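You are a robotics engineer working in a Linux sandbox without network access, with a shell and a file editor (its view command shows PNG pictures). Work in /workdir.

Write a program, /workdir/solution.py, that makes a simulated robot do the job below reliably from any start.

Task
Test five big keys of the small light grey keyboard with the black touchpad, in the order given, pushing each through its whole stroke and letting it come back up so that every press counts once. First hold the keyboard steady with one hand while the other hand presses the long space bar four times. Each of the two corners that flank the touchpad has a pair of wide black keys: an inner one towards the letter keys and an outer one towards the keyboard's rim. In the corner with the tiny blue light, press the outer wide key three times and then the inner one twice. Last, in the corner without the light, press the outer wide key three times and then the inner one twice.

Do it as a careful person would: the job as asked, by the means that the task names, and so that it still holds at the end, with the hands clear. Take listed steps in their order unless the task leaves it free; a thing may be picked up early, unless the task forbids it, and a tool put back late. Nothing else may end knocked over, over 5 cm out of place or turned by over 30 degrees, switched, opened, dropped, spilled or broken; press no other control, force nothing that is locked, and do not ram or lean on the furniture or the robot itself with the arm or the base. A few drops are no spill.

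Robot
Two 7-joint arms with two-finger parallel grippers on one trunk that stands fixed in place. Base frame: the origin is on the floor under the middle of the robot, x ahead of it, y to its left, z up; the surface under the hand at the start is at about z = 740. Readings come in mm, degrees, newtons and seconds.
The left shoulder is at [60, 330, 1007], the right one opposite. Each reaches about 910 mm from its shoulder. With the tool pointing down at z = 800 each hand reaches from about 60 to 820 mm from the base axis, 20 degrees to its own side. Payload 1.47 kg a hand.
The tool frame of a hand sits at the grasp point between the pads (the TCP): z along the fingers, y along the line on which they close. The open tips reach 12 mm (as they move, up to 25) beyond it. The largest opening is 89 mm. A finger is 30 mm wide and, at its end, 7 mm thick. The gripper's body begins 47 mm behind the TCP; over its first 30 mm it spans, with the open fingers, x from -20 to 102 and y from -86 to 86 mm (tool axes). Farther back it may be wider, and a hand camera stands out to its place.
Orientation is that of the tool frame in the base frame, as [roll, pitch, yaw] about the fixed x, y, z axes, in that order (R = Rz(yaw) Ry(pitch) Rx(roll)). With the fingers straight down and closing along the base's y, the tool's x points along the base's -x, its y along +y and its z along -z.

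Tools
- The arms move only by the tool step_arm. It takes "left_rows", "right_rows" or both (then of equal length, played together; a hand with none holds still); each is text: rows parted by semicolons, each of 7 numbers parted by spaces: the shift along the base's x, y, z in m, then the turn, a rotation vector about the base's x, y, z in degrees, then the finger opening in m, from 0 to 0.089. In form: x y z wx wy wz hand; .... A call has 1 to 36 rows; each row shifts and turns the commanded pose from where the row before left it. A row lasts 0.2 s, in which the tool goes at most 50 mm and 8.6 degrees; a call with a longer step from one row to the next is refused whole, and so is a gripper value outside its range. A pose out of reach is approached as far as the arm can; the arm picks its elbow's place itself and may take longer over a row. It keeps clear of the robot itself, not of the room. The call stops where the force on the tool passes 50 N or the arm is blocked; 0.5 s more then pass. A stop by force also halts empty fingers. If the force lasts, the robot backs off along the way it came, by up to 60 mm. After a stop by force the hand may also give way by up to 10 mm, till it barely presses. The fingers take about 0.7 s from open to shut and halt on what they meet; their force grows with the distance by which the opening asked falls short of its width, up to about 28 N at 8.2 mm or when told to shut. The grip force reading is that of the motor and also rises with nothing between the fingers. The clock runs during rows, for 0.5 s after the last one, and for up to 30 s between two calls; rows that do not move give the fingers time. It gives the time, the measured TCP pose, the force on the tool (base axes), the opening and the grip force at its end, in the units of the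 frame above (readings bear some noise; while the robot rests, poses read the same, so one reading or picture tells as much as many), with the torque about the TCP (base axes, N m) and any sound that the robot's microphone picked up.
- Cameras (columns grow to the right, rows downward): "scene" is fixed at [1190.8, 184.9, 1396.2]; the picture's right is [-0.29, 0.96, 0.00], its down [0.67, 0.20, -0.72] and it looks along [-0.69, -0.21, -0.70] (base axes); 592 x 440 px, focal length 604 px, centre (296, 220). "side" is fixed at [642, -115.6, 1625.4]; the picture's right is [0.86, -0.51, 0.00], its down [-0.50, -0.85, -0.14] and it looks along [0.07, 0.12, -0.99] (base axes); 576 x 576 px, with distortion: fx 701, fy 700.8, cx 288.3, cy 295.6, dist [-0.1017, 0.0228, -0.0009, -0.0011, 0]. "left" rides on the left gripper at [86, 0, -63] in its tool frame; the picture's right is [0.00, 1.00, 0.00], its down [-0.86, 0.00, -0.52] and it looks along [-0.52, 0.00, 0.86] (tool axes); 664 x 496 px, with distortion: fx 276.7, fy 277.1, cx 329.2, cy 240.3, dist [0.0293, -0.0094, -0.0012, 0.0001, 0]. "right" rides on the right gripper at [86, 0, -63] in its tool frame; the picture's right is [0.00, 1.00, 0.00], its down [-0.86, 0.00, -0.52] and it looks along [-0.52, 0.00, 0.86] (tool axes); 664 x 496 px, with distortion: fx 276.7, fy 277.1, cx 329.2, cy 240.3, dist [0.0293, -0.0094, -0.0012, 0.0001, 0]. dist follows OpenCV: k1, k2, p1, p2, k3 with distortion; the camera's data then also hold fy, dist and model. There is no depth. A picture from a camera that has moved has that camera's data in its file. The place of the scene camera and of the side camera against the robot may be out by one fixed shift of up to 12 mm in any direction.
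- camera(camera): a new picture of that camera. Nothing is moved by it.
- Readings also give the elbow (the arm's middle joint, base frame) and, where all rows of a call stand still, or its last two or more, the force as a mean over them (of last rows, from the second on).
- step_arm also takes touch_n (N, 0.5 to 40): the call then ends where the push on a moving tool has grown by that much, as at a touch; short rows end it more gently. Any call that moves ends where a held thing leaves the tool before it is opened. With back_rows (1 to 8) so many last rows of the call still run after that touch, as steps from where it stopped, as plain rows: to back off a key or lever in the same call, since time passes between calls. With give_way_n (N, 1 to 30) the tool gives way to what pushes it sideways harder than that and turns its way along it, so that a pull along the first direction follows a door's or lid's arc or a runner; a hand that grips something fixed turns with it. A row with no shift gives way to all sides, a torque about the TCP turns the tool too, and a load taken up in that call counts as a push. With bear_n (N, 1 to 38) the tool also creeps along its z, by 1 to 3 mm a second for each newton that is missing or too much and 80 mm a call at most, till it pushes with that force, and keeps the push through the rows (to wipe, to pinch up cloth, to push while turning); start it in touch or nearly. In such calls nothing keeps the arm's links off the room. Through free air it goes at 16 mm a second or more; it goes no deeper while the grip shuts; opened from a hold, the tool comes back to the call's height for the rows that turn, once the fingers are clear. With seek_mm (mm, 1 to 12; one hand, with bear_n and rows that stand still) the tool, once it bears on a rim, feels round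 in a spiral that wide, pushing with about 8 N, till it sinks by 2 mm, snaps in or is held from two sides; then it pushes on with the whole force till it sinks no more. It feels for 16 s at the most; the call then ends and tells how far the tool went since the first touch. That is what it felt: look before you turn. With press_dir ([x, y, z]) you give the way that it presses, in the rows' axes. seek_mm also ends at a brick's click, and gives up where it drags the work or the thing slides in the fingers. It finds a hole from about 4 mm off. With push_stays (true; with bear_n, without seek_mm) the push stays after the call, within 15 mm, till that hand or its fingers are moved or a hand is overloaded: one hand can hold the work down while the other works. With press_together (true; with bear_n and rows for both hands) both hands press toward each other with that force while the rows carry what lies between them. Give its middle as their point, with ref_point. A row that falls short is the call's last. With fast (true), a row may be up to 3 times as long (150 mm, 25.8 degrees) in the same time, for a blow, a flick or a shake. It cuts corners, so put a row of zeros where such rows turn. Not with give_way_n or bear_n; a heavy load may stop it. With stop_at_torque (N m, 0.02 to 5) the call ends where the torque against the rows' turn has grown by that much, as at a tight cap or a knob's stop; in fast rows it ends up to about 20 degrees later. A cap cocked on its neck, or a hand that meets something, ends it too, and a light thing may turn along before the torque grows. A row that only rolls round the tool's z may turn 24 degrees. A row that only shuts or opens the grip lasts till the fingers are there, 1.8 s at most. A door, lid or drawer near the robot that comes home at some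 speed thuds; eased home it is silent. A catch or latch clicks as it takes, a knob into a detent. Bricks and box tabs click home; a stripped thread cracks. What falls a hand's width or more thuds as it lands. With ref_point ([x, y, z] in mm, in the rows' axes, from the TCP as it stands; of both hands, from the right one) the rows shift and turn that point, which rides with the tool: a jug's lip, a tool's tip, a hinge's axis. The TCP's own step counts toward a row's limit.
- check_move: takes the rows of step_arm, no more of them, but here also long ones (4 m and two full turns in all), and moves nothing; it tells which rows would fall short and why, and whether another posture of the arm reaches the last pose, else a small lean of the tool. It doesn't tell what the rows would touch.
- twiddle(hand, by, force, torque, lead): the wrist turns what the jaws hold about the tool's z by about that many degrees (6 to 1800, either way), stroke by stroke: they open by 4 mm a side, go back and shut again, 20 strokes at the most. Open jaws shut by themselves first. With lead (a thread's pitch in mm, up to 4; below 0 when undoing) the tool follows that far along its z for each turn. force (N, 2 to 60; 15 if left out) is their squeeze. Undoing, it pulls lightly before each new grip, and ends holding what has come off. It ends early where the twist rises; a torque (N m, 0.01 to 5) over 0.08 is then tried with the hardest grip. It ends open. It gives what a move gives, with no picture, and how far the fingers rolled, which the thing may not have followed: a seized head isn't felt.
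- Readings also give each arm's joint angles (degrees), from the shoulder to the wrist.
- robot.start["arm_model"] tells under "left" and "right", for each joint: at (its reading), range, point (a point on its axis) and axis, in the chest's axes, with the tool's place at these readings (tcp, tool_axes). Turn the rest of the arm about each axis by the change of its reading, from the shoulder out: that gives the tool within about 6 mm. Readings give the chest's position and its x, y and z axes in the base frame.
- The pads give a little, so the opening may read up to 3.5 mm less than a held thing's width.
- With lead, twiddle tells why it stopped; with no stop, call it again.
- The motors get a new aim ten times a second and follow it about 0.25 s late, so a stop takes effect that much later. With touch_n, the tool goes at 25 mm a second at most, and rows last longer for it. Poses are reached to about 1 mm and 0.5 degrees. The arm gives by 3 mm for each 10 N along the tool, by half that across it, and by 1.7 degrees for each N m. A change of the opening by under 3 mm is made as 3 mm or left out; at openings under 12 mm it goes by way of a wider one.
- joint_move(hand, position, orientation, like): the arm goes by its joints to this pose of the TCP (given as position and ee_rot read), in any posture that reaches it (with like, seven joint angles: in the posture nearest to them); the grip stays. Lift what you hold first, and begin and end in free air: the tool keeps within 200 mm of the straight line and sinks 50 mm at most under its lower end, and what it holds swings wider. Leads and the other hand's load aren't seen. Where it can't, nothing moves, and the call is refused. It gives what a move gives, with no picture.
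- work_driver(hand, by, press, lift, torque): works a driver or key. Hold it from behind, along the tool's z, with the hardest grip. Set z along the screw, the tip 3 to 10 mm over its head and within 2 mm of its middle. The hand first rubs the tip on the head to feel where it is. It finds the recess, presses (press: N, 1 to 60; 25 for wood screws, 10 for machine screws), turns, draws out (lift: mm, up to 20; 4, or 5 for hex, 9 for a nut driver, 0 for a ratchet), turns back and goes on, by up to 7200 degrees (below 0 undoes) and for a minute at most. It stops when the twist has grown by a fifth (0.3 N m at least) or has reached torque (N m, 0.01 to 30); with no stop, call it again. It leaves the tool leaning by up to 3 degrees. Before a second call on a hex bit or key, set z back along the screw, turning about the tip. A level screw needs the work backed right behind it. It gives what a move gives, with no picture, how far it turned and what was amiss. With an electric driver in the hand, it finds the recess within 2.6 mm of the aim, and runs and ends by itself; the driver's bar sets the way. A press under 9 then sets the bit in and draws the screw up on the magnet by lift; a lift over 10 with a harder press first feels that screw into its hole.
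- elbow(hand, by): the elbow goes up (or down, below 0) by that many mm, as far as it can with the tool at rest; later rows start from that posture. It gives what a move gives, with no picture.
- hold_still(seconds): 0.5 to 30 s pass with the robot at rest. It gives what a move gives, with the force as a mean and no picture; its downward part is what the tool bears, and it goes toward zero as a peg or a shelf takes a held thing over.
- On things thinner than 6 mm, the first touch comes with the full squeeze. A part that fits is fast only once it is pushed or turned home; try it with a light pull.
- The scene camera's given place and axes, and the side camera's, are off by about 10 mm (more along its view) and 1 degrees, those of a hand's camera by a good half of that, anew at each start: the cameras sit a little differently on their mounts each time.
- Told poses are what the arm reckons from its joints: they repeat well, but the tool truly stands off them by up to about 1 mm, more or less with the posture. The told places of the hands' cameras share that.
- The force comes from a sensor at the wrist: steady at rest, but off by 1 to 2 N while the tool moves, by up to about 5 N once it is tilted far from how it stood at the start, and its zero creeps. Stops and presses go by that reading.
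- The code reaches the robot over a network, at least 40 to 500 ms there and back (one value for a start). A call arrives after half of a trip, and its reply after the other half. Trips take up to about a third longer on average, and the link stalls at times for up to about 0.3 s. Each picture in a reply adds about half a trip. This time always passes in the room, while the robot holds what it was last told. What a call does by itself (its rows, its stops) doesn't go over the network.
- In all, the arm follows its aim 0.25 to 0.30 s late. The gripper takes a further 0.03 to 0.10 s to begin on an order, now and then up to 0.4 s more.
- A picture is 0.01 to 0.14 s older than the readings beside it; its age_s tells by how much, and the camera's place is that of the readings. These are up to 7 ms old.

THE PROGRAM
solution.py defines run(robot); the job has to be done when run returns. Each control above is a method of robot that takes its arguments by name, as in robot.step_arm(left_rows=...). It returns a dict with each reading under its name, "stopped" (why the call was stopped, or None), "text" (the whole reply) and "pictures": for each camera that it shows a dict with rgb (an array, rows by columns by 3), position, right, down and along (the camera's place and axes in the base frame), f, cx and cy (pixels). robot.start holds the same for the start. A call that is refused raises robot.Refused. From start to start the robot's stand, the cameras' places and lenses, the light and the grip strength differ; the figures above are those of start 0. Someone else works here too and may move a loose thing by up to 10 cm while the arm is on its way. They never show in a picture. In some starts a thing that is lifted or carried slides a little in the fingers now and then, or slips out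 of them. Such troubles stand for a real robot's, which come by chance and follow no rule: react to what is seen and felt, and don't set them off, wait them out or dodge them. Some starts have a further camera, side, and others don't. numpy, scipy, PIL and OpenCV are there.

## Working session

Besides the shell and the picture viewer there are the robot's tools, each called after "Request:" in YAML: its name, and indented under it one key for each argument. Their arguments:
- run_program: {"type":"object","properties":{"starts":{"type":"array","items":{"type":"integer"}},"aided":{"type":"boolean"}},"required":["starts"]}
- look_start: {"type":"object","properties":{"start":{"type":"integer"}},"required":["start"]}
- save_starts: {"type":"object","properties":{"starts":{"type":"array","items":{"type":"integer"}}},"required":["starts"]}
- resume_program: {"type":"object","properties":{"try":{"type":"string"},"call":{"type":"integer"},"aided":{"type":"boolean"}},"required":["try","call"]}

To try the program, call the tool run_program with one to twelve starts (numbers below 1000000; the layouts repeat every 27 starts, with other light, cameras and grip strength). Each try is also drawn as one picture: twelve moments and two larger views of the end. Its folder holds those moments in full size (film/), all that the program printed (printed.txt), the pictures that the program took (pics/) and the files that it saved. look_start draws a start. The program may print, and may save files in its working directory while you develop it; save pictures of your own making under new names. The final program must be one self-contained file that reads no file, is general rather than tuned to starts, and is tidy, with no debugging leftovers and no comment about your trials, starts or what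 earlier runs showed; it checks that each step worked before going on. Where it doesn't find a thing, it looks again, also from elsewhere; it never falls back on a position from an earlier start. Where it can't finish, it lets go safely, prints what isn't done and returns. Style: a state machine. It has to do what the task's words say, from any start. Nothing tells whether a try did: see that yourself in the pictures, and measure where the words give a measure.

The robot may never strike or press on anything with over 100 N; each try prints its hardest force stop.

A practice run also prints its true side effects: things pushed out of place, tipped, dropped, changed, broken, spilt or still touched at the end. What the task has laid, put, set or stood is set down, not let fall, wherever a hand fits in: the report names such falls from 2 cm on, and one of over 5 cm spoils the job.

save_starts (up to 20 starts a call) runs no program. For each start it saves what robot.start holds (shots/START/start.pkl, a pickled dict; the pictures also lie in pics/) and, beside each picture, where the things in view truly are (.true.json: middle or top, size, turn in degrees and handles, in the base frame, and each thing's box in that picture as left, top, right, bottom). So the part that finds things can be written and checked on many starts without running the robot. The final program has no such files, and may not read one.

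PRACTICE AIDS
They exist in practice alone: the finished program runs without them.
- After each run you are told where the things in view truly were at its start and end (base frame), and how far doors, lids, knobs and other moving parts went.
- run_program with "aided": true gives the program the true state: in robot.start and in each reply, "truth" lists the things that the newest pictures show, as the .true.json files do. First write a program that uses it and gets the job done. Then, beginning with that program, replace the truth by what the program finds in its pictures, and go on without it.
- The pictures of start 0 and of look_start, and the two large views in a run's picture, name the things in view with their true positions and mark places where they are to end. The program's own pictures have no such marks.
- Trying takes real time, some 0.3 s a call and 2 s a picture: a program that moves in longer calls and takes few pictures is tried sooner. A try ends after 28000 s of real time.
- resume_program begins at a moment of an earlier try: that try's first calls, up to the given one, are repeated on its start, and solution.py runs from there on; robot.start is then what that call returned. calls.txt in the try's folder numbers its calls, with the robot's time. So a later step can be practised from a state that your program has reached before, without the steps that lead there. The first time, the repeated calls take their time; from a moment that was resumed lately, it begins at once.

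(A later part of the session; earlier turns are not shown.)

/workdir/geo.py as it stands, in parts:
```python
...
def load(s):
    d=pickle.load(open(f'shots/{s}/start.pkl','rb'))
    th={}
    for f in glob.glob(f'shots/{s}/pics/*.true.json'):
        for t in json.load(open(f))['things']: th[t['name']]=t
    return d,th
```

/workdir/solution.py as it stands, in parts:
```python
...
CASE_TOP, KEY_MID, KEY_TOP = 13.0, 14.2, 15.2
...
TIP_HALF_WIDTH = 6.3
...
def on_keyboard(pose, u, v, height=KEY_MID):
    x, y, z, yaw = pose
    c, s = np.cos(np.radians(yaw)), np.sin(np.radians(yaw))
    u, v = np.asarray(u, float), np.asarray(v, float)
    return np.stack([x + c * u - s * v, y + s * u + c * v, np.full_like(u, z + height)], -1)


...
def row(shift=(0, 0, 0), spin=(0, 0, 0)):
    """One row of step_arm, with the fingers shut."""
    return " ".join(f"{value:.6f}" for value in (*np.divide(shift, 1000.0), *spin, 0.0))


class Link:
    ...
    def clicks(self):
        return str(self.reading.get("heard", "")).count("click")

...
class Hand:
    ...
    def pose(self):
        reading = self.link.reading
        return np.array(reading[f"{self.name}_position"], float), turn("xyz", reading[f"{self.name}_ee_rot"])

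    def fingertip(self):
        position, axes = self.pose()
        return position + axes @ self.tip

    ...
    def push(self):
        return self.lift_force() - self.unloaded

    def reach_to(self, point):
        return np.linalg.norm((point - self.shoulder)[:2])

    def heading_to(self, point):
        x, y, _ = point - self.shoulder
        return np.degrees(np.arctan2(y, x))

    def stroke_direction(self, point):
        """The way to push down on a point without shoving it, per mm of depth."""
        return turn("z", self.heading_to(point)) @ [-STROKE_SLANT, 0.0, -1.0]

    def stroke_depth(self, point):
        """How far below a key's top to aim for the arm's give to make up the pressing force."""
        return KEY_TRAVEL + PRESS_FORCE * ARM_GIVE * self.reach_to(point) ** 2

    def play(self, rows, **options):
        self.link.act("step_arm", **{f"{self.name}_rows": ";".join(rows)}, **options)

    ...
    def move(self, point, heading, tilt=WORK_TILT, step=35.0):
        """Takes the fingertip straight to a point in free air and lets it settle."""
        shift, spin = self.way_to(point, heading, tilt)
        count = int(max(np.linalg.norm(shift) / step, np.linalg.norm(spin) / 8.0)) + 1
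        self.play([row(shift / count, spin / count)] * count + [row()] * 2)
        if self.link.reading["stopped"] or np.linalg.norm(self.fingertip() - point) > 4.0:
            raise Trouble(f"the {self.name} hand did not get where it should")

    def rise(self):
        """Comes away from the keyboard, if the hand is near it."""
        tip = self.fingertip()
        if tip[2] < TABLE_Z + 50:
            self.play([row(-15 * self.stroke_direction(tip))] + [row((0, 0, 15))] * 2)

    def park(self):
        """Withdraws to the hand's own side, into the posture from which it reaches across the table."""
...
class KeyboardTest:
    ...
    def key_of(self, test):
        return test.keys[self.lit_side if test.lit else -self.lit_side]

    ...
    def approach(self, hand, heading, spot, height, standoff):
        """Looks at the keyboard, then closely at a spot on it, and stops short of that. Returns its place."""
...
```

Request:
run_program:
  starts: [101]
  aided: true

```text
start 101: the program ran to its end; ended at 1558 s after 1439 calls; force stops 7, the hardest at 50 N; side effects: none; picture: runs/019_start101/film.png
truly, at the start (base frame, mm): mini keyboard middle [704.0, -47.0, 746.0], turned -124.0 degrees; space key middle [672.0, -26.0, 754.0], slid to -0.0 (shut 0.0, open 1.0); play key middle [759.0, -24.0, 754.0], slid to -0.0 (shut 0.0, open 1.0); stop key middle [745.0, -18.0, 754.0], slid to -0.0 (shut 0.0, open 1.0); copy key middle [703.0, -107.0, 754.0], slid to -0.0 (shut 0.0, open 1.0); mute key middle [692.0, -96.0, 754.0], slid to -0.0 (shut 0.0, open 1.0); memory stick middle [515.0, -382.0, 775.0], turned -90.0 degrees; usb hub middle [515.0, -410.0, 749.0], turned -90.0 degrees; fn key middle [688.0, -2.0, 754.0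], slid to -0.0 (shut 0.0, open 1.0); alt key middle [696.0, 9.0, 754.0], slid to -0.0 (shut 0.0, open 1.0); ctrl key middle [704.0, 21.0, 754.0], slid to -0.0 (shut 0.0, open 1.0); del key middle [657.0, -49.0, 754.0], slid to -0.0 (shut 0.0, open 1.0); letter c key middle [703.0, 1.0, 754.0], slid to -0.0 (shut 0.0, open 1.0); letter v key middle [696.0, -8.0, 754.0], slid to -0.0 (shut 0.0, open 1.0); letter x key middle [709.0, 10.0, 754.0], slid to -0.0 (shut 0.0, open 1.0); letter b key middle [690.0, -17.0, 754.0], slid to -0.0 (shut 0.0, open 1.0)
truly, at the end (base frame, mm): mini keyboard middle [741.0, -20.0, 746.0], turned -122.0 degrees; space key middle [709.0, 0.0, 754.0], slid to -0.0 (shut 0.0, open 1.0); play key middle [796.0, 5.0, 754.0], slid to -0.0 (shut 0.0, open 1.0); stop key middle [781.0, 10.0, 754.0], slid to -0.0 (shut 0.0, open 1.0); copy key middle [742.0, -80.0, 754.0], slid to -0.0 (shut 0.0, open 1.0); mute key middle [731.0, -69.0, 754.0], slid to -0.0 (shut 0.0, open 1.0); touch screen middle [691.0, -333.0, 765.0], turned -94.0 degrees; memory stick middle [515.0, -382.0, 775.0], turned -90.0 degrees; reversing camera lead middle [633.0, -127.0, 744.0]; plastic trimming stick middle [767.0, -171.0, 744.0], turned -17.0 degrees; usb hub middle [515.0, -410.0, 749.0], turned -90.0 degrees; spare video lead middle [679.0, -82.0, 747.0]; precision screwdriver middle [782.0, -158.0, 744.0], turned -12.0 degrees; equals key middle [709.0, -72.0, 754.0], slid to -0.0 (shut 0.0, open 1.0); close bracket key middle [701.0, -67.0, 754.0], slid to -0.0 (shut 0.0, open 1.0); slash key middle [693.0, -62.0, 754.0], slid to -0.0 (shut 0.0, open 1.0)
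truly, parts that move: space key slides from 0 (shut) to 1 (open) mm: -0 at the start, -0 to -0 on the way, -0 at the end; play key slides from 0 (shut) to 1 (open) mm: -0 at the start, -0 to -0 on the way, -0 at the end; stop key slides from 0 (shut) to 1 (open) mm: -0 at the start, -0 to 1 on the way, -0 at the end; copy key slides from 0 (shut) to 1 (open) mm: -0 at the start, -0 to 1 on the way, -0 at the end; mute key slides from 0 (shut) to 1 (open) mm: -0 at the start, -0 to -0 on the way, -0 at the end; fn key slides from 0 (shut) to 1 (open) mm: -0 at the start, -0 to -0 on the way, -0 at the end; alt key slides from 0 (shut) to 1 (open) mm: -0 at the start, -0 to -0 on the way, -0 at the end; ctrl key slides from 0 (shut) to 1 (open) mm: -0 at the start, -0 to -0 on the way, -0 at the end
```

```bash
cd /workdir && cat runs/019_start101/dbg.txt | head -8 | cut -c1-260; cat > an.py <<'E'
import pickle, numpy as np, sys
np.set_printoptions(precision=1,suppress=True,linewidth=160)
L=sum([pickle.load(open(f,'rb')) for f in sys.argv[1:]],[])
for name in sorted(set(x['name'] for x in L)):
  for mode in sorted(set(x['mode'] for x in L)):
    X=[x for x in L if x['name']==name and x['mode']==mode]
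    if not X: continue
    out=[]
    for lo in range(-1,8):
        Y=[x for x in X if lo<=x['z0']-x['top']<lo+1]
        if Y: out.append(f"{lo}:{len(Y)}/S{sum(bool(x['stopped']) for x in Y)}/D{sum(x['c1']+x['c2']>1 and not x['stopped'] for x in Y)}/M{sum(x['c1']+x['c2']==0 for x in Y)}")
    print(name,mode,'F=%.1f'%np.mean([x['F'] for x in X if not x['stopped']]),' '.join(out))
for i,x in enumerate(L):
    if x['stopped'] or x['c1']+x['c2']!=1: print(i,x['name'],x['mode'],'s=%.1f'%(x['z0']-x['top']),'d=%.1f'%x['depth'],'STOP' if x['stopped'] else '',x['c1'],x['c2'],'F=%.1f'%x['F'],x['tip0']-x['place'])
print(np.array([x['pose'] for x in L[::25]]).T)
E
python3 an.py runs/019_start101/log.pkl
```

```text
[ 25.  30.  10. 120.  16. -20. -17.] left [ 704.5  -46.4  740.2 -123.8] [ 0.6  2.8  3.8 -0.2  0.1  0.5] -0.25 0.25 {-1: np.float32(0.2852318), 1: np.float32(0.014160097)} [44, 63, 43, 42, 36, 49]
[ 98.  78. -85. 122. 128.  51. -67.] right [ 704.1  -46.9  739.8 -124.1] [ -1.3   5.2 -17.1  -0.4   0.   -0. ] -0.75 -0.25 {-1: np.float32(0.26041692), 1: np.float32(0.024903923)} [36, 53, 37, 38, 36, 37]
right [ 704.2  -46.5  739.8 -124.1] (-47.0, np.float64(15.71763446064323)) [-46.70151871  15.56275198]
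right [ 705.4  -45.7  739.8 -124.1] (-47.0, np.float64(15.717425984029449)) [-46.46475738  15.4486935 ]
right [ 706.7  -44.9  739.8 -124. ] (-47.0, np.float64(15.7179744165745)) [-46.91202197  15.74644984]
right [ 708.8  -44.   739.8 -124.1] (-47.0, np.float64(15.717882127475384)) [-46.82085172  15.50279396]
right [ 710.9  -42.9  739.8 -124.1] (-47.0, np.float64(15.717440909598896)) [-46.51206268  15.39496016]
right [ 713.3  -41.3  739.8 -124. ] (-47.0, np.float64(15.71699222314543)) [-46.71614039  15.69221379]
copy A F=8.5 0:18/S0/D0/M0 1:24/S0/D0/M0 2:34/S0/D0/M0 3:30/S0/D0/M0 4:24/S0/D0/M0 5:19/S2/D0/M0 6:9/S1/D0/M0
copy B F=8.3 -1:1/S0/D0/M0 0:4/S0/D0/M0 1:16/S0/D0/M0 2:9/S0/D0/M0 3:7/S0/D0/M0 4:15/S0/D0/M0 5:13/S0/D0/M0 6:5/S0/D0/M0
copy C F=5.5 0:11/S0/D0/M0 1:12/S0/D0/M0 2:11/S0/D0/M0 3:11/S0/D0/M0 4:11/S0/D0/M0 5:15/S0/D0/M0 6:1/S0/D0/M0
stop A F=8.7 0:20/S0/D0/M0 1:24/S0/D0/M0 2:29/S0/D0/M0 3:31/S0/D0/M0 4:36/S1/D0/M0 5:13/S2/D0/M0 6:12/S1/D0/M0
stop B F=8.8 0:6/S0/D0/M0 1:14/S0/D0/M0 2:15/S0/D0/M0 3:9/S0/D0/M0 4:9/S0/D0/M0 5:2/S0/D0/M0 6:5/S0/D0/M0
stop C F=5.6 0:9/S0/D0/M0 1:13/S0/D0/M0 2:12/S0/D0/M0 3:16/S0/D0/M0 4:13/S0/D0/M0 5:8/S0/D0/M0 6:4/S0/D0/M0
3 stop A s=6.0 d=16.6 STOP 3 0 F=1.7 [1.6 0.  5.9]
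158 stop A s=6.3 d=17.3 STOP 2 0 F=1.5 [1.9 1.2 6.3]
194 stop A s=4.9 d=16.0 STOP 3 0 F=1.8 [2.1 1.7 4.9]
259 stop A s=5.8 d=17.1 STOP 2 0 F=1.2 [1.4 1.1 5.8]
415 copy A s=6.3 d=16.0 STOP 2 0 F=1.8 [ 2.2 -0.2  6.4]
465 copy A s=5.8 d=15.6 STOP 2 0 F=1.4 [1.5 0.8 5.9]
545 copy A s=5.6 d=15.6 STOP 2 0 F=1.7 [ 1.1 -0.1  5.6]
[[ 704.2  705.4  706.7  708.8  710.9  713.3  715.1  716.5  719.1  720.8  722.6  723.7  724.9  726.1  727.7  728.6  730.8  732.2  733.6  735.   736.5  738.5
   739.3  740.7]
 [ -46.5  -45.7  -44.9  -44.   -42.9  -41.3  -40.5  -39.4  -38.1  -37.   -36.2  -35.3  -34.3  -33.2  -31.9  -30.8  -29.3  -28.1  -26.8  -25.4  -24.2  -22.9
   -21.7  -20.6]
 [ 739.8  739.8  739.8  739.8  739.8  739.8  739.8  739.8  739.8  739.8  739.8  739.8  739.8  739.8  739.8  739.8  739.8  739.8  739.8  739.8  739.8  739.8
   739.8  739.8]
 [-124.1 -124.1 -124.  -124.1 -124.1 -124.  -124.1 -124.1 -124.2 -124.3 -124.3 -124.3 -124.5 -124.3 -124.1 -124.1 -123.8 -123.7 -123.6 -123.3 -122.9 -122.6
  -122.6 -122.4]]
```

```bash
cd /workdir && ls -l --time-style=full-iso runs/019_start101 | cut -c30- ; ls -l --time-style=full-iso an.py base.txt | cut -c30-; python3 - <<'E'
import pickle, numpy as np
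L=pickle.load(open('/workdir/runs/019_start101/log.pkl','rb'))
for x in L[::75]: print(np.round(x['q']))
E
cp base.txt solution.py && cat >> solution.py <<'E'
import pickle
rng = np.random.default_rng()
SPLIT = {"B": (0.6, 0.4), "E": (0.5, 0.5), "T": (0.34, 0.33, 0.33), "Q": (0.25, 0.25, 0.25, 0.25)}
class Exp(KeyboardTest):
    def choose(self):
        self.log = []
        try:
            for test, name in zip(self.tests, ("space", "play", "stop", "copy", "mute")):
                u, v, _, _ = self.key_of(test)
                hand = self.hands[0] if test.held else min(self.hands, key=lambda h: h.reach_to(on_keyboard(self.pose, u, v)))
                for block in range(2):
                    self.block(hand, name, u, v, test.free_way)
                hand.park()
        finally:
            pickle.dump(self.log, open("log.pkl", "wb"))
        return None

    def block(self, hand, name, u, v, free):
        heading = hand.heading_to(on_keyboard(self.pose, u, v))
        overhang = TIP_HALF_WIDTH * abs(np.cos(np.radians(heading - self.pose[3])))
        place = self.approach(hand, heading, (u, v + 0.35 * overhang * free), KEY_TOP, 3.0)
        down = hand.stroke_direction(place)
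        top = place[2]
        for k in range(20):
            mode = "B" if k == 0 else str(rng.choice(["B", "B", "E", "T", "Q"]))
            s0 = hand.fingertip()[2] - top
            tip0 = hand.fingertip()
            depth = s0 + hand.stroke_depth(place)
            hand.play([row(part * depth * down) for part in SPLIT[mode]])
            a = dict(self.link.reading); c1 = self.link.clicks(); zb = hand.fingertip()[2]; F = hand.push()
            stopped = a["stopped"]
            if not stopped and k == 0:
                top = zb + 1.0
            s1 = rng.uniform(1.0, 5.0)
            if stopped:
                hand.play([row(-4 * down)]); c2 = self.link.clicks()
                hand.move(place - (top + s1 - place[2]) * down, heading, step=4.0)
            else:
                hand.play([row(-(depth + top + s1 - tip0[2]) * down)]); c2 = self.link.clicks()
            self.log.append(dict(name=name, mode=mode, z0=tip0[2], top=top, depth=depth, stopped=stopped, c1=c1, c2=c2, F=F, zb=zb, tip0=tip0, place=place, q=a[hand.name + "_joint angles"], pose=self.pose.copy()))
        hand.rise()

def run(robot):
    Exp(robot).run()
E
```

```text
953 1970-01-01 00:00:00.000000000 +0000 calls.txt
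847 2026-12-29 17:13:30.222730368 +0000 dbg.txt
096 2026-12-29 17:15:45.762735322 +0000 film
716 1970-01-01 00:00:00.000000000 +0000 film.png
247 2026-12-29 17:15:14.478734178 +0000 log.pkl
096 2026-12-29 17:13:30.169759507 +0000 pics
  0 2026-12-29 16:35:21.632161084 +0000 printed.txt
094 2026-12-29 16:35:21.323722873 +0000 solution.py
1 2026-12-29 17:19:03.204336156 +0000 an.py
8 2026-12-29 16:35:05.409394881 +0000 base.txt
[ 24.  54.   2.  96.   4. -21.  -4.]
[ 23.  55.   2.  95.   4. -21.  -4.]
[ 24.  56.   2.  93.   6. -20.  -6.]
[ 24.  57.   2.  91.   5. -18.  -5.]
[ 16.  48.   5. 109.   6. -28.  -8.]
[ 17.  49.   4. 108.   3. -28.  -5.]
[ 20.  49.   0. 106.   1. -26.  -1.]
[ 20.  50.  -1. 104.  -1. -25.   2.]
```

Request:
run_program:
  starts: [0,3,101,13]
  aided: true

```text
start 0: the program ran to its end; ended at 634 s after 526 calls; force stops 0; side effects: none; picture: runs/020_start0/film.png
truly, at the start (base frame, mm): mini keyboard middle [804.0, -47.0, 746.0], turned -124.0 degrees; space key middle [772.0, -26.0, 754.0], slid to -0.0 (shut 0.0, open 1.0); play key middle [859.0, -24.0, 754.0], slid to -0.0 (shut 0.0, open 1.0); stop key middle [845.0, -18.0, 754.0], slid to -0.0 (shut 0.0, open 1.0); copy key middle [803.0, -107.0, 754.0], slid to -0.0 (shut 0.0, open 1.0); mute key middle [792.0, -96.0, 754.0], slid to -0.0 (shut 0.0, open 1.0); memory stick middle [615.0, -382.0, 775.0], turned -90.0 degrees; usb hub middle [615.0, -410.0, 749.0], turned -90.0 degrees; reversing camera lead middle [733.0, -127.0, 744.0]; up arrow key middle [746.0, -82.0, 754.0], slid to -0.0 (shut 0.0, open 1.0); slash key middle [754.0, -88.0, 754.0], slid to -0.0 (shut 0.0, open 1.0); touch screen middle [791.0, -333.0, 765.0], turned -94.0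 degrees; close bracket key middle [762.0, -93.0, 754.0], slid to -0.0 (shut 0.0, open 1.0); enter key middle [745.0, -66.0, 754.0], slid to -0.0 (shut 0.0, open 1.0); forward arrow key middle [752.0, -73.0, 754.0], slid to -0.0 (shut 0.0, open 1.0); equals key middle [770.0, -98.0, 754.0], slid to -0.0 (shut 0.0, open 1.0)
truly, at the end (base frame, mm): mini keyboard middle [811.0, -45.0, 746.0], turned -124.0 degrees; space key middle [779.0, -24.0, 754.0], slid to -0.0 (shut 0.0, open 1.0); play key middle [866.0, -22.0, 754.0], slid to -0.0 (shut 0.0, open 1.0); stop key middle [851.0, -16.0, 754.0], slid to -0.0 (shut 0.0, open 1.0); copy key middle [810.0, -105.0, 754.0], slid to -0.0 (shut 0.0, open 1.0); mute key middle [799.0, -94.0, 754.0], slid to -0.0 (shut 0.0, open 1.0); memory stick middle [615.0, -382.0, 775.0], turned -90.0 degrees; usb hub middle [615.0, -410.0, 749.0], turned -90.0 degrees; reversing camera lead middle [733.0, -127.0, 744.0]; touch screen middle [791.0, -333.0, 765.0], turned -94.0 degrees; up arrow key middle [753.0, -81.0, 754.0], slid to -0.0 (shut 0.0, open 1.0); slash key middle [761.0, -86.0, 754.0], slid to -0.0 (shut 0.0, open 1.0); close bracket key middle [769.0, -91.0, 754.0], slid to -0.0 (shut 0.0, open 1.0); equals key middle [777.0, -97.0, 754.0], slid to -0.0 (shut 0.0, open 1.0); forward arrow key middle [759.0, -71.0, 754.0], slid to -0.0 (shut 0.0, open 1.0); enter key middle [752.0, -65.0, 754.0], slid to -0.0 (shut 0.0, open 1.0)
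truly, parts that move: space key slides from 0 (shut) to 1 (open) mm: -0 at the start, -0 to 1 on the way, -0 at the end; play key slides from 0 (shut) to 1 (open) mm: -0 at the start, -0 to 1 on the way, -0 at the end; stop key slides from 0 (shut) to 1 (open) mm: -0 at the start, -0 to 1 on the way, -0 at the end; copy key slides from 0 (shut) to 1 (open) mm: -0 at the start, -0 to 1 on the way, -0 at the end; mute key slides from 0 (shut) to 1 (open) mm: -0 at the start, -0 to 1 on the way, -0 at the end; up arrow key slides from 0 (shut) to 1 (open) mm: -0 at the start, -0 to -0 on the way, -0 at the end; slash key slides from 0 (shut) to 1 (open) mm: -0 at the start, -0 to -0 on the way, -0 at the end; close bracket key slides from 0 (shut) to 1 (open) mm: -0 at the start, -0 to -0 on the way, -0 at the end

start 3: the program ran to its end; ended at 601 s after 526 calls; force stops 0; side effects: none; picture: runs/020_start3/film.png
truly, at the start (base frame, mm): mini keyboard middle [804.0, -47.0, 746.0], turned -124.0 degrees; space key middle [772.0, -26.0, 754.0], slid to -0.0 (shut 0.0, open 1.0); play key middle [859.0, -24.0, 754.0], slid to -0.0 (shut 0.0, open 1.0); stop key middle [845.0, -18.0, 754.0], slid to -0.0 (shut 0.0, open 1.0); copy key middle [803.0, -107.0, 754.0], slid to -0.0 (shut 0.0, open 1.0); mute key middle [792.0, -96.0, 754.0], slid to -0.0 (shut 0.0, open 1.0); memory stick middle [615.0, -382.0, 775.0], turned -90.0 degrees; usb hub middle [615.0, -410.0, 749.0], turned -90.0 degrees; reversing camera lead middle [733.0, -127.0, 744.0]; up arrow key middle [746.0, -82.0, 754.0], slid to -0.0 (shut 0.0, open 1.0); slash key middle [754.0, -88.0, 754.0], slid to -0.0 (shut 0.0, open 1.0); enter key middle [745.0, -66.0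, 754.0], slid to -0.0 (shut 0.0, open 1.0); forward arrow key middle [752.0, -73.0, 754.0], slid to -0.0 (shut 0.0, open 1.0); close bracket key middle [762.0, -93.0, 754.0], slid to -0.0 (shut 0.0, open 1.0); quote key middle [760.0, -78.0, 754.0], slid to -0.0 (shut 0.0, open 1.0); equals key middle [770.0, -98.0, 754.0], slid to -0.0 (shut 0.0, open 1.0)
truly, at the end (base frame, mm): mini keyboard middle [811.0, -44.0, 746.0], turned -123.0 degrees; space key middle [779.0, -23.0, 754.0], slid to -0.0 (shut 0.0, open 1.0); play key middle [866.0, -20.0, 754.0], slid to -0.0 (shut 0.0, open 1.0); stop key middle [852.0, -15.0, 754.0], slid to -0.0 (shut 0.0, open 1.0); copy key middle [811.0, -104.0, 754.0], slid to -0.0 (shut 0.0, open 1.0); mute key middle [800.0, -93.0, 754.0], slid to -0.0 (shut 0.0, open 1.0); memory stick middle [615.0, -382.0, 775.0], turned -90.0 degrees; usb hub middle [615.0, -410.0, 749.0], turned -90.0 degrees; reversing camera lead middle [733.0, -127.0, 744.0]; touch screen middle [791.0, -333.0, 765.0], turned -94.0 degrees; up arrow key middle [754.0, -80.0, 754.0], slid to -0.0 (shut 0.0, open 1.0); slash key middle [762.0, -85.0, 754.0], slid to -0.0 (shut 0.0, open 1.0); close bracket key middle [770.0, -90.0, 754.0], slid to -0.0 (shut 0.0, open 1.0); equals key middle [778.0, -96.0, 754.0], slid to -0.0 (shut 0.0, open 1.0); forward arrow key middle [760.0, -71.0, 754.0], slid to -0.0 (shut 0.0, open 1.0); enter key middle [752.0, -64.0, 754.0], slid to -0.0 (shut 0.0, open 1.0)
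truly, parts that move: space key slides from 0 (shut) to 1 (open) mm: -0 at the start, -0 to 1 on the way, -0 at the end; play key slides from 0 (shut) to 1 (open) mm: -0 at the start, -0 to 1 on the way, -0 at the end; stop key slides from 0 (shut) to 1 (open) mm: -0 at the start, -0 to 1 on the way, -0 at the end; copy key slides from 0 (shut) to 1 (open) mm: -0 at the start, -0 to 1 on the way, -0 at the end; mute key slides from 0 (shut) to 1 (open) mm: -0 at the start, -0 to 1 on the way, -0 at the end; up arrow key slides from 0 (shut) to 1 (open) mm: -0 at the start, -0 to -0 on the way, -0 at the end; slash key slides from 0 (shut) to 1 (open) mm: -0 at the start, -0 to -0 on the way, -0 at the end; enter key slides from 0 (shut) to 1 (open) mm: -0 at the start, -0 to -0 on the way, -0 at the end

start 101: the program ran to its end; ended at 664 s after 526 calls; force stops 0; side effects: none; picture: runs/020_start101/film.png
truly, at the start (base frame, mm): mini keyboard middle [704.0, -47.0, 746.0], turned -124.0 degrees; space key middle [672.0, -26.0, 754.0], slid to -0.0 (shut 0.0, open 1.0); play key middle [759.0, -24.0, 754.0], slid to -0.0 (shut 0.0, open 1.0); stop key middle [745.0, -18.0, 754.0], slid to -0.0 (shut 0.0, open 1.0); copy key middle [703.0, -107.0, 754.0], slid to -0.0 (shut 0.0, open 1.0); mute key middle [692.0, -96.0, 754.0], slid to -0.0 (shut 0.0, open 1.0); memory stick middle [515.0, -382.0, 775.0], turned -90.0 degrees; usb hub middle [515.0, -410.0, 749.0], turned -90.0 degrees; fn key middle [688.0, -2.0, 754.0], slid to -0.0 (shut 0.0, open 1.0); alt key middle [696.0, 9.0, 754.0], slid to -0.0 (shut 0.0, open 1.0); ctrl key middle [704.0, 21.0, 754.0], slid to -0.0 (shut 0.0, open 1.0); del key middle [657.0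, -49.0, 754.0], slid to -0.0 (shut 0.0, open 1.0); letter c key middle [703.0, 1.0, 754.0], slid to -0.0 (shut 0.0, open 1.0); letter v key middle [696.0, -8.0, 754.0], slid to -0.0 (shut 0.0, open 1.0); letter x key middle [709.0, 10.0, 754.0], slid to -0.0 (shut 0.0, open 1.0); letter b key middle [690.0, -17.0, 754.0], slid to -0.0 (shut 0.0, open 1.0)
truly, at the end (base frame, mm): mini keyboard middle [714.0, -43.0, 746.0], turned -123.0 degrees; space key middle [682.0, -22.0, 754.0], slid to -0.0 (shut 0.0, open 1.0); play key middle [769.0, -19.0, 754.0], slid to -0.0 (shut 0.0, open 1.0); stop key middle [755.0, -14.0, 754.0], slid to -0.0 (shut 0.0, open 1.0); copy key middle [714.0, -103.0, 754.0], slid to -0.0 (shut 0.0, open 1.0); mute key middle [703.0, -92.0, 754.0], slid to -0.0 (shut 0.0, open 1.0); touch screen middle [691.0, -333.0, 765.0], turned -94.0 degrees; memory stick middle [515.0, -382.0, 775.0], turned -90.0 degrees; reversing camera lead middle [633.0, -127.0, 744.0]; equals key middle [681.0, -95.0, 754.0], slid to -0.0 (shut 0.0, open 1.0); close bracket key middle [673.0, -90.0, 754.0], slid to -0.0 (shut 0.0, open 1.0); slash key middle [665.0, -84.0, 754.0], slid to -0.0 (shut 0.0, open 1.0); up arrow key middle [657.0, -79.0, 754.0], slid to -0.0 (shut 0.0, open 1.0); minus key middle [687.0, -86.0, 754.0], slid to -0.0 (shut 0.0, open 1.0); open bracket key middle [679.0, -80.0, 754.0], slid to -0.0 (shut 0.0, open 1.0); quote key middle [671.0, -75.0, 754.0], slid to -0.0 (shut 0.0, open 1.0)
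truly, parts that move: space key slides from 0 (shut) to 1 (open) mm: -0 at the start, -0 to 1 on the way, -0 at the end; play key slides from 0 (shut) to 1 (open) mm: -0 at the start, -0 to 1 on the way, -0 at the end; stop key slides from 0 (shut) to 1 (open) mm: -0 at the start, -0 to 1 on the way, -0 at the end; copy key slides from 0 (shut) to 1 (open) mm: -0 at the start, -0 to 1 on the way, -0 at the end; mute key slides from 0 (shut) to 1 (open) mm: -0 at the start, -0 to 1 on the way, -0 at the end; fn key slides from 0 (shut) to 1 (open) mm: -0 at the start, -0 to -0 on the way, -0 at the end; alt key slides from 0 (shut) to 1 (open) mm: -0 at the start, -0 to -0 on the way, -0 at the end; ctrl key slides from 0 (shut) to 1 (open) mm: -0 at the start, -0 to -0 on the way, -0 at the end

start 13: the program ran to its end; ended at 585 s after 526 calls; force stops 0; side effects: none; picture: runs/020_start13/film.png
truly, at the start (base frame, mm): mini keyboard middle [754.0, 3.0, 746.0], turned -124.0 degrees; space key middle [722.0, 24.0, 754.0], slid to -0.0 (shut 0.0, open 1.0); play key middle [809.0, 26.0, 754.0], slid to -0.0 (shut 0.0, open 1.0); stop key middle [795.0, 32.0, 754.0], slid to -0.0 (shut 0.0, open 1.0); copy key middle [753.0, -57.0, 754.0], slid to -0.0 (shut 0.0, open 1.0); mute key middle [742.0, -46.0, 754.0], slid to -0.0 (shut 0.0, open 1.0); memory stick middle [565.0, -332.0, 775.0], turned -90.0 degrees; reversing camera lead middle [683.0, -77.0, 744.0]; usb hub middle [565.0, -360.0, 749.0], turned -90.0 degrees; up arrow key middle [696.0, -32.0, 754.0], slid to -0.0 (shut 0.0, open 1.0); slash key middle [704.0, -38.0, 754.0], slid to -0.0 (shut 0.0, open 1.0); close bracket key middle [712.0, -43.0, 754.0], slid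 to -0.0 (shut 0.0, open 1.0); enter key middle [695.0, -16.0, 754.0], slid to -0.0 (shut 0.0, open 1.0); forward arrow key middle [702.0, -23.0, 754.0], slid to -0.0 (shut 0.0, open 1.0); equals key middle [720.0, -48.0, 754.0], slid to -0.0 (shut 0.0, open 1.0); quote key middle [710.0, -28.0, 754.0], slid to -0.0 (shut 0.0, open 1.0)
truly, at the end (base frame, mm): mini keyboard middle [763.0, 4.0, 746.0], turned -124.0 degrees; space key middle [731.0, 26.0, 754.0], slid to -0.0 (shut 0.0, open 1.0); play key middle [818.0, 27.0, 754.0], slid to -0.0 (shut 0.0, open 1.0); stop key middle [804.0, 33.0, 754.0], slid to -0.0 (shut 0.0, open 1.0); copy key middle [761.0, -56.0, 754.0], slid to -0.0 (shut 0.0, open 1.0); mute key middle [751.0, -45.0, 754.0], slid to -0.0 (shut 0.0, open 1.0); memory stick middle [565.0, -332.0, 775.0], turned -90.0 degrees; touch screen middle [741.0, -283.0, 765.0], turned -94.0 degrees; usb hub middle [565.0, -360.0, 749.0], turned -90.0 degrees; reversing camera lead middle [683.0, -77.0, 744.0]; coiled black cable middle [808.0, 153.0, 747.0]; ctrl key middle [763.0, 72.0, 754.0], slid to -0.0 (shut 0.0, open 1.0); equals key middle [728.0, -47.0, 754.0], slid to -0.0 (shut 0.0, open 1.0); alt key middle [755.0, 60.0, 754.0], slid to -0.0 (shut 0.0, open 1.0); close bracket key middle [720.0, -42.0, 754.0], slid to -0.0 (shut 0.0, open 1.0); slash key middle [712.0, -36.0, 754.0], slid to -0.0 (shut 0.0, open 1.0)
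truly, parts that move: space key slides from 0 (shut) to 1 (open) mm: -0 at the start, -0 to 1 on the way, -0 at the end; play key slides from 0 (shut) to 1 (open) mm: -0 at the start, -0 to 1 on the way, -0 at the end; stop key slides from 0 (shut) to 1 (open) mm: -0 at the start, -0 to 1 on the way, -0 at the end; copy key slides from 0 (shut) to 1 (open) mm: -0 at the start, -0 to 1 on the way, -0 at the end; mute key slides from 0 (shut) to 1 (open) mm: -0 at the start, -0 to 1 on the way, -0 at the end; up arrow key slides from 0 (shut) to 1 (open) mm: -0 at the start, -0 to -0 on the way, -0 at the end; slash key slides from 0 (shut) to 1 (open) mm: -0 at the start, -0 to -0 on the way, -0 at the end; close bracket key slides from 0 (shut) to 1 (open) mm: -0 at the start, -0 to -0 on the way, -0 at the end
```

```bash
cd /workdir && python3 - <<'E'
import pickle, numpy as np
np.set_printoptions(precision=1,suppress=True,linewidth=170)
for st in (0,3,101,13):
    L=pickle.load(open(f'runs/020_start{st}/log.pkl','rb'))
    print('start',st,' '.join(f"{m}:{sum(x['mode']==m for x in L)}/D{sum(x['mode']==m and x['c1']+x['c2']>1 for x in L)}/M{sum(x['mode']==m and x['c1']+x['c2']==0 for x in L)}" for m in 'BETQ'))
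    for i,x in enumerate(L):
        if x['c1']+x['c2']!=1: print('   ',i,x['name'],x['mode'],'s=%.1f'%(x['z0']-x['top']),'d=%.1f'%x['depth'],x['c1'],x['c2'],'F=%.1f'%x['F'])
    for name in ("space", "play", "stop", "copy", "mute"):
        X=[x for x in L if x['name']==name]
        print('  ',name,np.round(X[0]['q']).astype(int),np.round(X[-1]['q']).astype(int),'F %.1f..%.1f'%(min(x['F'] for x in X),max(x['F'] for x in X)),'top err %.1f'%(X[0]['top']-X[0]['place'][2]))
E
grep -h "^\[.*left\|^\[.*right" runs/020_start*/dbg.txt | cut -c1-125
```

```text
start 0 B:83/D0/M0 E:45/D1/M0 T:34/D4/M0 Q:38/D3/M0
    7 space T s=3.0 d=14.8 2 0 F=8.7
    27 space T s=3.8 d=15.7 2 0 F=8.9
    32 space Q s=3.2 d=15.1 2 0 F=9.6
    97 stop E s=4.8 d=18.1 2 0 F=8.4
    123 copy T s=1.6 d=13.0 2 0 F=8.6
    130 copy T s=2.2 d=13.6 2 0 F=9.0
    132 copy Q s=2.5 d=13.9 2 0 F=8.6
    185 mute Q s=2.7 d=13.9 2 0 F=9.7
   space [ 26  61   4  83  13 -15 -14] [ 25  61   4  82   8 -14 -10] F 8.0..10.4 top err -0.2
   play [22 74 -1 55  6 -1 -6] [21 75  0 55  4 -1 -3] F 7.3..9.8 top err -1.4
   stop [22 71  0 62  5 -4 -5] [23 71 -1 62  4 -4 -2] F 6.9..9.5 top err -1.4
   copy [ 14  58   6  87  11 -17 -14] [ 16  58   2  87   7 -17  -8] F 7.2..10.0 top err -1.4
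   mute [ 16  57   5  90  13 -19 -15] [ 17  57   3  90   8 -18 -10] F 7.4..10.1 top err -1.1
start 3 B:92/D0/M0 E:34/D0/M0 T:28/D2/M0 Q:46/D6/M0
    8 space T s=4.5 d=16.3 2 0 F=8.2
    15 space Q s=4.3 d=16.1 2 0 F=8.2
    18 space Q s=2.0 d=13.8 2 0 F=8.3
    21 space Q s=1.2 d=13.1 2 0 F=9.4
    56 play T s=4.7 d=18.3 2 0 F=8.7
    61 play Q s=2.9 d=16.5 2 0 F=9.2
    117 stop Q s=2.2 d=15.5 2 0 F=8.6
    181 mute Q s=1.5 d=12.7 2 0 F=9.2
   space [ 24  61   7  82  16 -15 -20] [ 26  61   4  82  12 -14 -13] F 7.5..9.5 top err -0.5
   play [21 75  0 55  6 -1 -6] [21 75  0 54  4  0 -3] F 7.3..10.3 top err -1.3
   stop [22 71  0 62  8 -4 -8] [23 71 -1 63  6 -5 -5] F 7.5..10.5 top err -1.3
   copy [ 15  58   4  88   9 -17 -11] [ 16  59   2  87   5 -17  -6] F 7.4..9.6 top err -1.4
   mute [ 17  57   3  90   7 -18  -8] [ 17  57   2  90   4 -18  -5] F 7.4..9.4 top err -1.3
start 101 B:81/D1/M0 E:41/D3/M0 T:34/D1/M0 Q:44/D10/M0
    3 space Q s=3.5 d=13.0 2 0 F=9.8
    10 space Q s=4.1 d=13.6 2 0 F=8.3
    38 space Q s=3.0 d=12.6 2 0 F=10.0
    53 play B s=2.4 d=13.4 2 0 F=7.7
    66 play Q s=2.9 d=13.9 2 0 F=9.1
    73 play E s=1.6 d=12.7 2 0 F=8.3
    76 play Q s=4.6 d=15.6 2 0 F=9.4
    103 stop Q s=4.7 d=15.5 2 0 F=9.0
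    161 mute Q s=2.6 d=11.5 2 0 F=8.9
    170 mute Q s=2.8 d=11.7 2 0 F=8.8
    171 mute E s=3.4 d=12.3 2 0 F=9.1
    173 mute Q s=0.7 d=9.6 2 0 F=7.8
    178 mute Q s=2.0 d=10.9 2 0 F=9.2
    190 mute E s=4.6 d=13.6 2 0 F=7.1
    191 mute T s=3.1 d=12.1 2 0 F=8.4
   space [ 26  49   6 108   7 -28 -10] [ 27  49   6 108   5 -27  -8] F 7.1..10.1 top err -0.7
   play [ 22  56   3  92   5 -20  -7] [ 23  56   2  92   4 -19  -5] F 7.1..9.5 top err -0.1
   stop [ 23  54   3  95   7 -21  -8] [ 24  55   2  95   6 -21  -6] F 7.4..10.2 top err -0.1
   copy [ 15  46   7 113   7 -30 -10] [ 16  46   4 112   5 -30  -7] F 7.2..9.8 top err -0.1
   mute [ 12  46  12 114  11 -32 -16] [ 12  46  12 114  10 -32 -15] F 7.1..9.8 top err -0.2
start 13 B:94/D0/M0 E:48/D0/M0 T:27/D4/M0 Q:31/D8/M0
    14 space T s=4.7 d=14.9 2 0 F=8.8
    83 stop Q s=2.9 d=14.8 2 0 F=9.4
    95 stop Q s=2.6 d=14.5 2 0 F=8.3
    101 stop Q s=1.1 d=13.0 2 0 F=8.7
    102 stop Q s=3.3 d=15.2 2 0 F=9.9
    105 stop Q s=2.1 d=14.0 2 0 F=8.6
    109 stop Q s=2.5 d=14.4 2 0 F=8.9
    151 copy Q s=4.0 d=14.6 2 0 F=9.2
    161 mute T s=0.6 d=11.0 2 0 F=7.5
    169 mute T s=3.0 d=13.4 2 0 F=9.2
    176 mute T s=2.6 d=13.0 2 0 F=8.4
    179 mute Q s=1.5 d=11.9 2 0 F=9.2
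   space [ 20  51  10 102  14 -25 -18] [ 20  52  10 102  13 -25 -17] F 6.0..9.9 top err -0.0
   play [ 23  63   2  77  11 -12 -11] [ 23  63   1  77   6 -11  -6] F 7.1..10.4 top err -0.1
   stop [ 22  61   5  82  17 -14 -18] [ 21  61   5  82  15 -14 -17] F 7.1..10.0 top err -0.2
   copy [ 15  54  11  96  17 -22 -23] [ 16  54  12  96  19 -22 -24] F 7.4..10.2 top err -1.0
   mute [ 21  53   4  99   6 -23  -7] [ 22  53   2  98   4 -22  -5] F 6.7..9.6 top err -1.1
[ -10.   54.   44.   86. -101.   17.   70.] left [ 803.6  -47.   739.9 -124. ] [ 1.5  0.6 -0.1  0.3 -0.4 -0. ] -0.75 0.0 {-1:
[ 19.  37.   2. 108.   3. -14.  -4.] right [ 803.9  -47.9  740.4 -124.2] [-4.   3.7  0.1 -0.1  0.4  0. ] -1.5 1.25 {-1: np.fl
[ 25.  30.   9. 120.  15. -20. -16.] left [ 704.4  -46.6  740.3 -124. ] [ 0.5  3.3  3.9 -0.   0.1  0.4] -0.25 0.25 {-1: np.fl
[ 98.  79. -86. 122. 128.  51. -67.] right [ 704.1  -46.8  740.1 -124.3] [ -0.7   5.3 -16.7  -0.4  -0.1  -0.2] -0.75 0.0 {-1:
[ 27.  32.  -1. 115.   1. -18.   0.] left [ 755.     3.5  739.9 -125.8] [ 4.4  7.2 -3.3 -0.3 -0.8 -1.2] 0.0 4.25 {-1: np.floa
[ 23.  33.   5. 114.   9. -17. -10.] right [ 753.8    3.1  740.7 -123.7] [-8.9  3.1 -0.5 -0.1  0.2 -0.3] -1.5 0.75 {-1: np.fl
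[ -17.   62.   58.   87. -108.   26.   66.] left [ 804.3  -46.9  739.9 -123.7] [-1.5  7.4  8.4 -0.2  0.4  0.6] -0.25 -0.5 {-1
[ 19.  37.   4. 108.  10. -15. -11.] right [ 803.9  -46.9  740.6 -123.9] [-1.4 -5.1  6.6  0.1 -0.2 -0.1] -0.75 0.5 {-1: np.fl
```

```bash
cd /workdir && for f in runs/014*/printed.txt runs/015*/dbg.txt; do grep -h "float32" $f | sed 's/DBG //; s/np.float32//g; s/{.*}//' | cut -c1-150; done; echo; for f in runs/015*/dbg.txt; do grep -h "^touch" $f | cut -c1-50 | tr '\n' ' '; grep -h "^[0-9]" $f | awk '{printf "%s ", $2}'; echo; done
```

```text
left [ 703.8  -46.8  740.4 -123.7] [ -4.2   2.6 -11.6  -0.3   0.5   0.1] -0.5 -0.75  [39, 63, 46, 37, 34, 43]
right [ 704.8  -46.9  740.2 -124. ] [ -2.6  -0.4 -17.7   0.2   0.2  -0.4] 0.25 -0.5  [41, 57, 49, 44, 37, 41]
left [ 755.6    3.4  739.4 -124.3] [ 1.7  8.4 -3.9 -0.  -0.   0.2] 1.0 1.25  [44, 53, 44, 29, 29, 41]
right [ 753.5    3.2  741.3 -124. ] [-7.9  2.7  0.  -0.2  0.  -0.6] -1.5 0.75  [37, 48, 43, 39, 33, 38]
left [ 703.3  -47.5  739.6 -123.9] [-0.4 -3.3 15.  -0.4  0.5 -0.1] -0.5 -0.5  [45, 63, 51, 47, 47, 53]
right [ 703.2  -46.7  739.2 -123.9] [ 3.8 -2.7 -6.2 -0.4  0.4 -0.1] -1.25 0.0  [42, 55, 47, 43, 37, 43]
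left [ 754.8    2.7  740.7 -123.6] [-2.1  2.4 -3.  -0.2 -0.2  0.1] 0.25 -1.0  [52, 62, 51, 42, 40, 46]
right [ 754.4    3.1  740.1 -123.5] [-1.9  1.7 -0.2 -0.1 -0.3 -0.1] 0.25 -0.75  [39, 53, 51, 42, 36, 39]
left [ 704.3  -46.9  740.3 -124. ] [ 0.3  3.2  4.  -0.1  0.   0.3] 0.0 0.0  [43, 63, 50, 47, 39, 48]
right [ 704.4  -46.6  740.5 -123.9] [ -0.6   6.6 -16.3  -0.2  -0.1   0.2] -0.25 0.25  [37, 56, 49, 40, 32, 36]
left [ 755.8    3.2  741.3 -124.2] [ 0.3  0.4 -6.5  0.1  0.2 -0.2] 1.25 0.0  [44, 61, 50, 44, 41, 49]
right [ 754.     4.1  740.7 -123.8] [-2.6  4.5 -1.8  0.1  0.1 -0.3] 0.5 0.25  [37, 53, 50, 41, 33, 39]
left [ 704.   -46.   740.4 -123.7] [ 2.  -3.8  6.3 -0.2 -0.4  0.4] -0.25 -0.5  [54, 63, 49, 52, 46, 54]
right [ 705.9  -45.5  740.4 -123.9] [-0.6 -0.2  5.5  1.6 -0.1  0.1] 1.25 0.25  [44, 53, 54, 44, 40, 44]
left [ 752.5    1.8  741.3 -124.2] [-2.7 -3.8 -7.8  0.2  0.2 -0.6] -0.75 -1.0  [50, 62, 50, 46, 42, 52]
right [ 754.1    3.3  740.2 -124.1] [-2.7 -1.2  0.3 -0.6  0.7 -0.1] -0.25 0.0  [42, 54, 52, 42, 36, 40]
left [ 754.7    3.6  739.9 -124.1] [-3.6  2.2 -1.7  0.1 -0.9 -0. ] 0.5 0.0  [42, 62, 53, 42, 40, 48]
right [ 753.9    3.4  740.4 -124.4] [ 1.7  1.7  9.4 -0.  -0.4  0.4] -0.75 0.25  [40, 52, 48, 42, 34, 42]

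touch [ 0.66065772 -0.32752233  0.43147025] stoppe -1.9 -1.8 -2.1 -1.9 -1.9 -1.9 -1.8 -1.6 -1.5 -1.6 -1.6 -1.4 -1.5 -1.6 
touch [ 0.17375667 -0.17553545  0.01266241] stoppe -1.8 -1.7 -1.9 -1.9 -1.8 -1.7 -1.8 -2.0 -1.0 -2.1 -2.0 -2.0 -2.0 -2.0 
touch [ 0.38895655 -0.23469988 -0.41110209] stoppe -1.6 -1.6 -1.8 -1.6 -1.4 -1.4 -1.3 -1.2 -1.3 -2.6 -2.5 -2.3 -2.4 -2.5 
touch [ 0.20176218 -0.61529149  0.28836969] stoppe -0.9 -1.0 -1.1 -1.2 -1.4 -1.4 -1.4 -1.3 -1.2 -1.2 -1.6 -1.5 -1.5 -1.6 
touch [-0.06052893 -0.8022743   0.43104744] stoppe -2.7 -2.7 -2.8 -2.8 -2.6 -2.5 -2.7 -2.5 -2.6 -1.4 -1.5 -1.4 -1.5 -1.4 
touch [ 0.33707348 -0.88774749  0.08449681] stoppe -1.3 -1.2 -1.4 -1.2 -1.1 -1.4 -1.2 -1.3 -1.3 -1.8 -1.6 -1.6 -1.8 -1.6 
```

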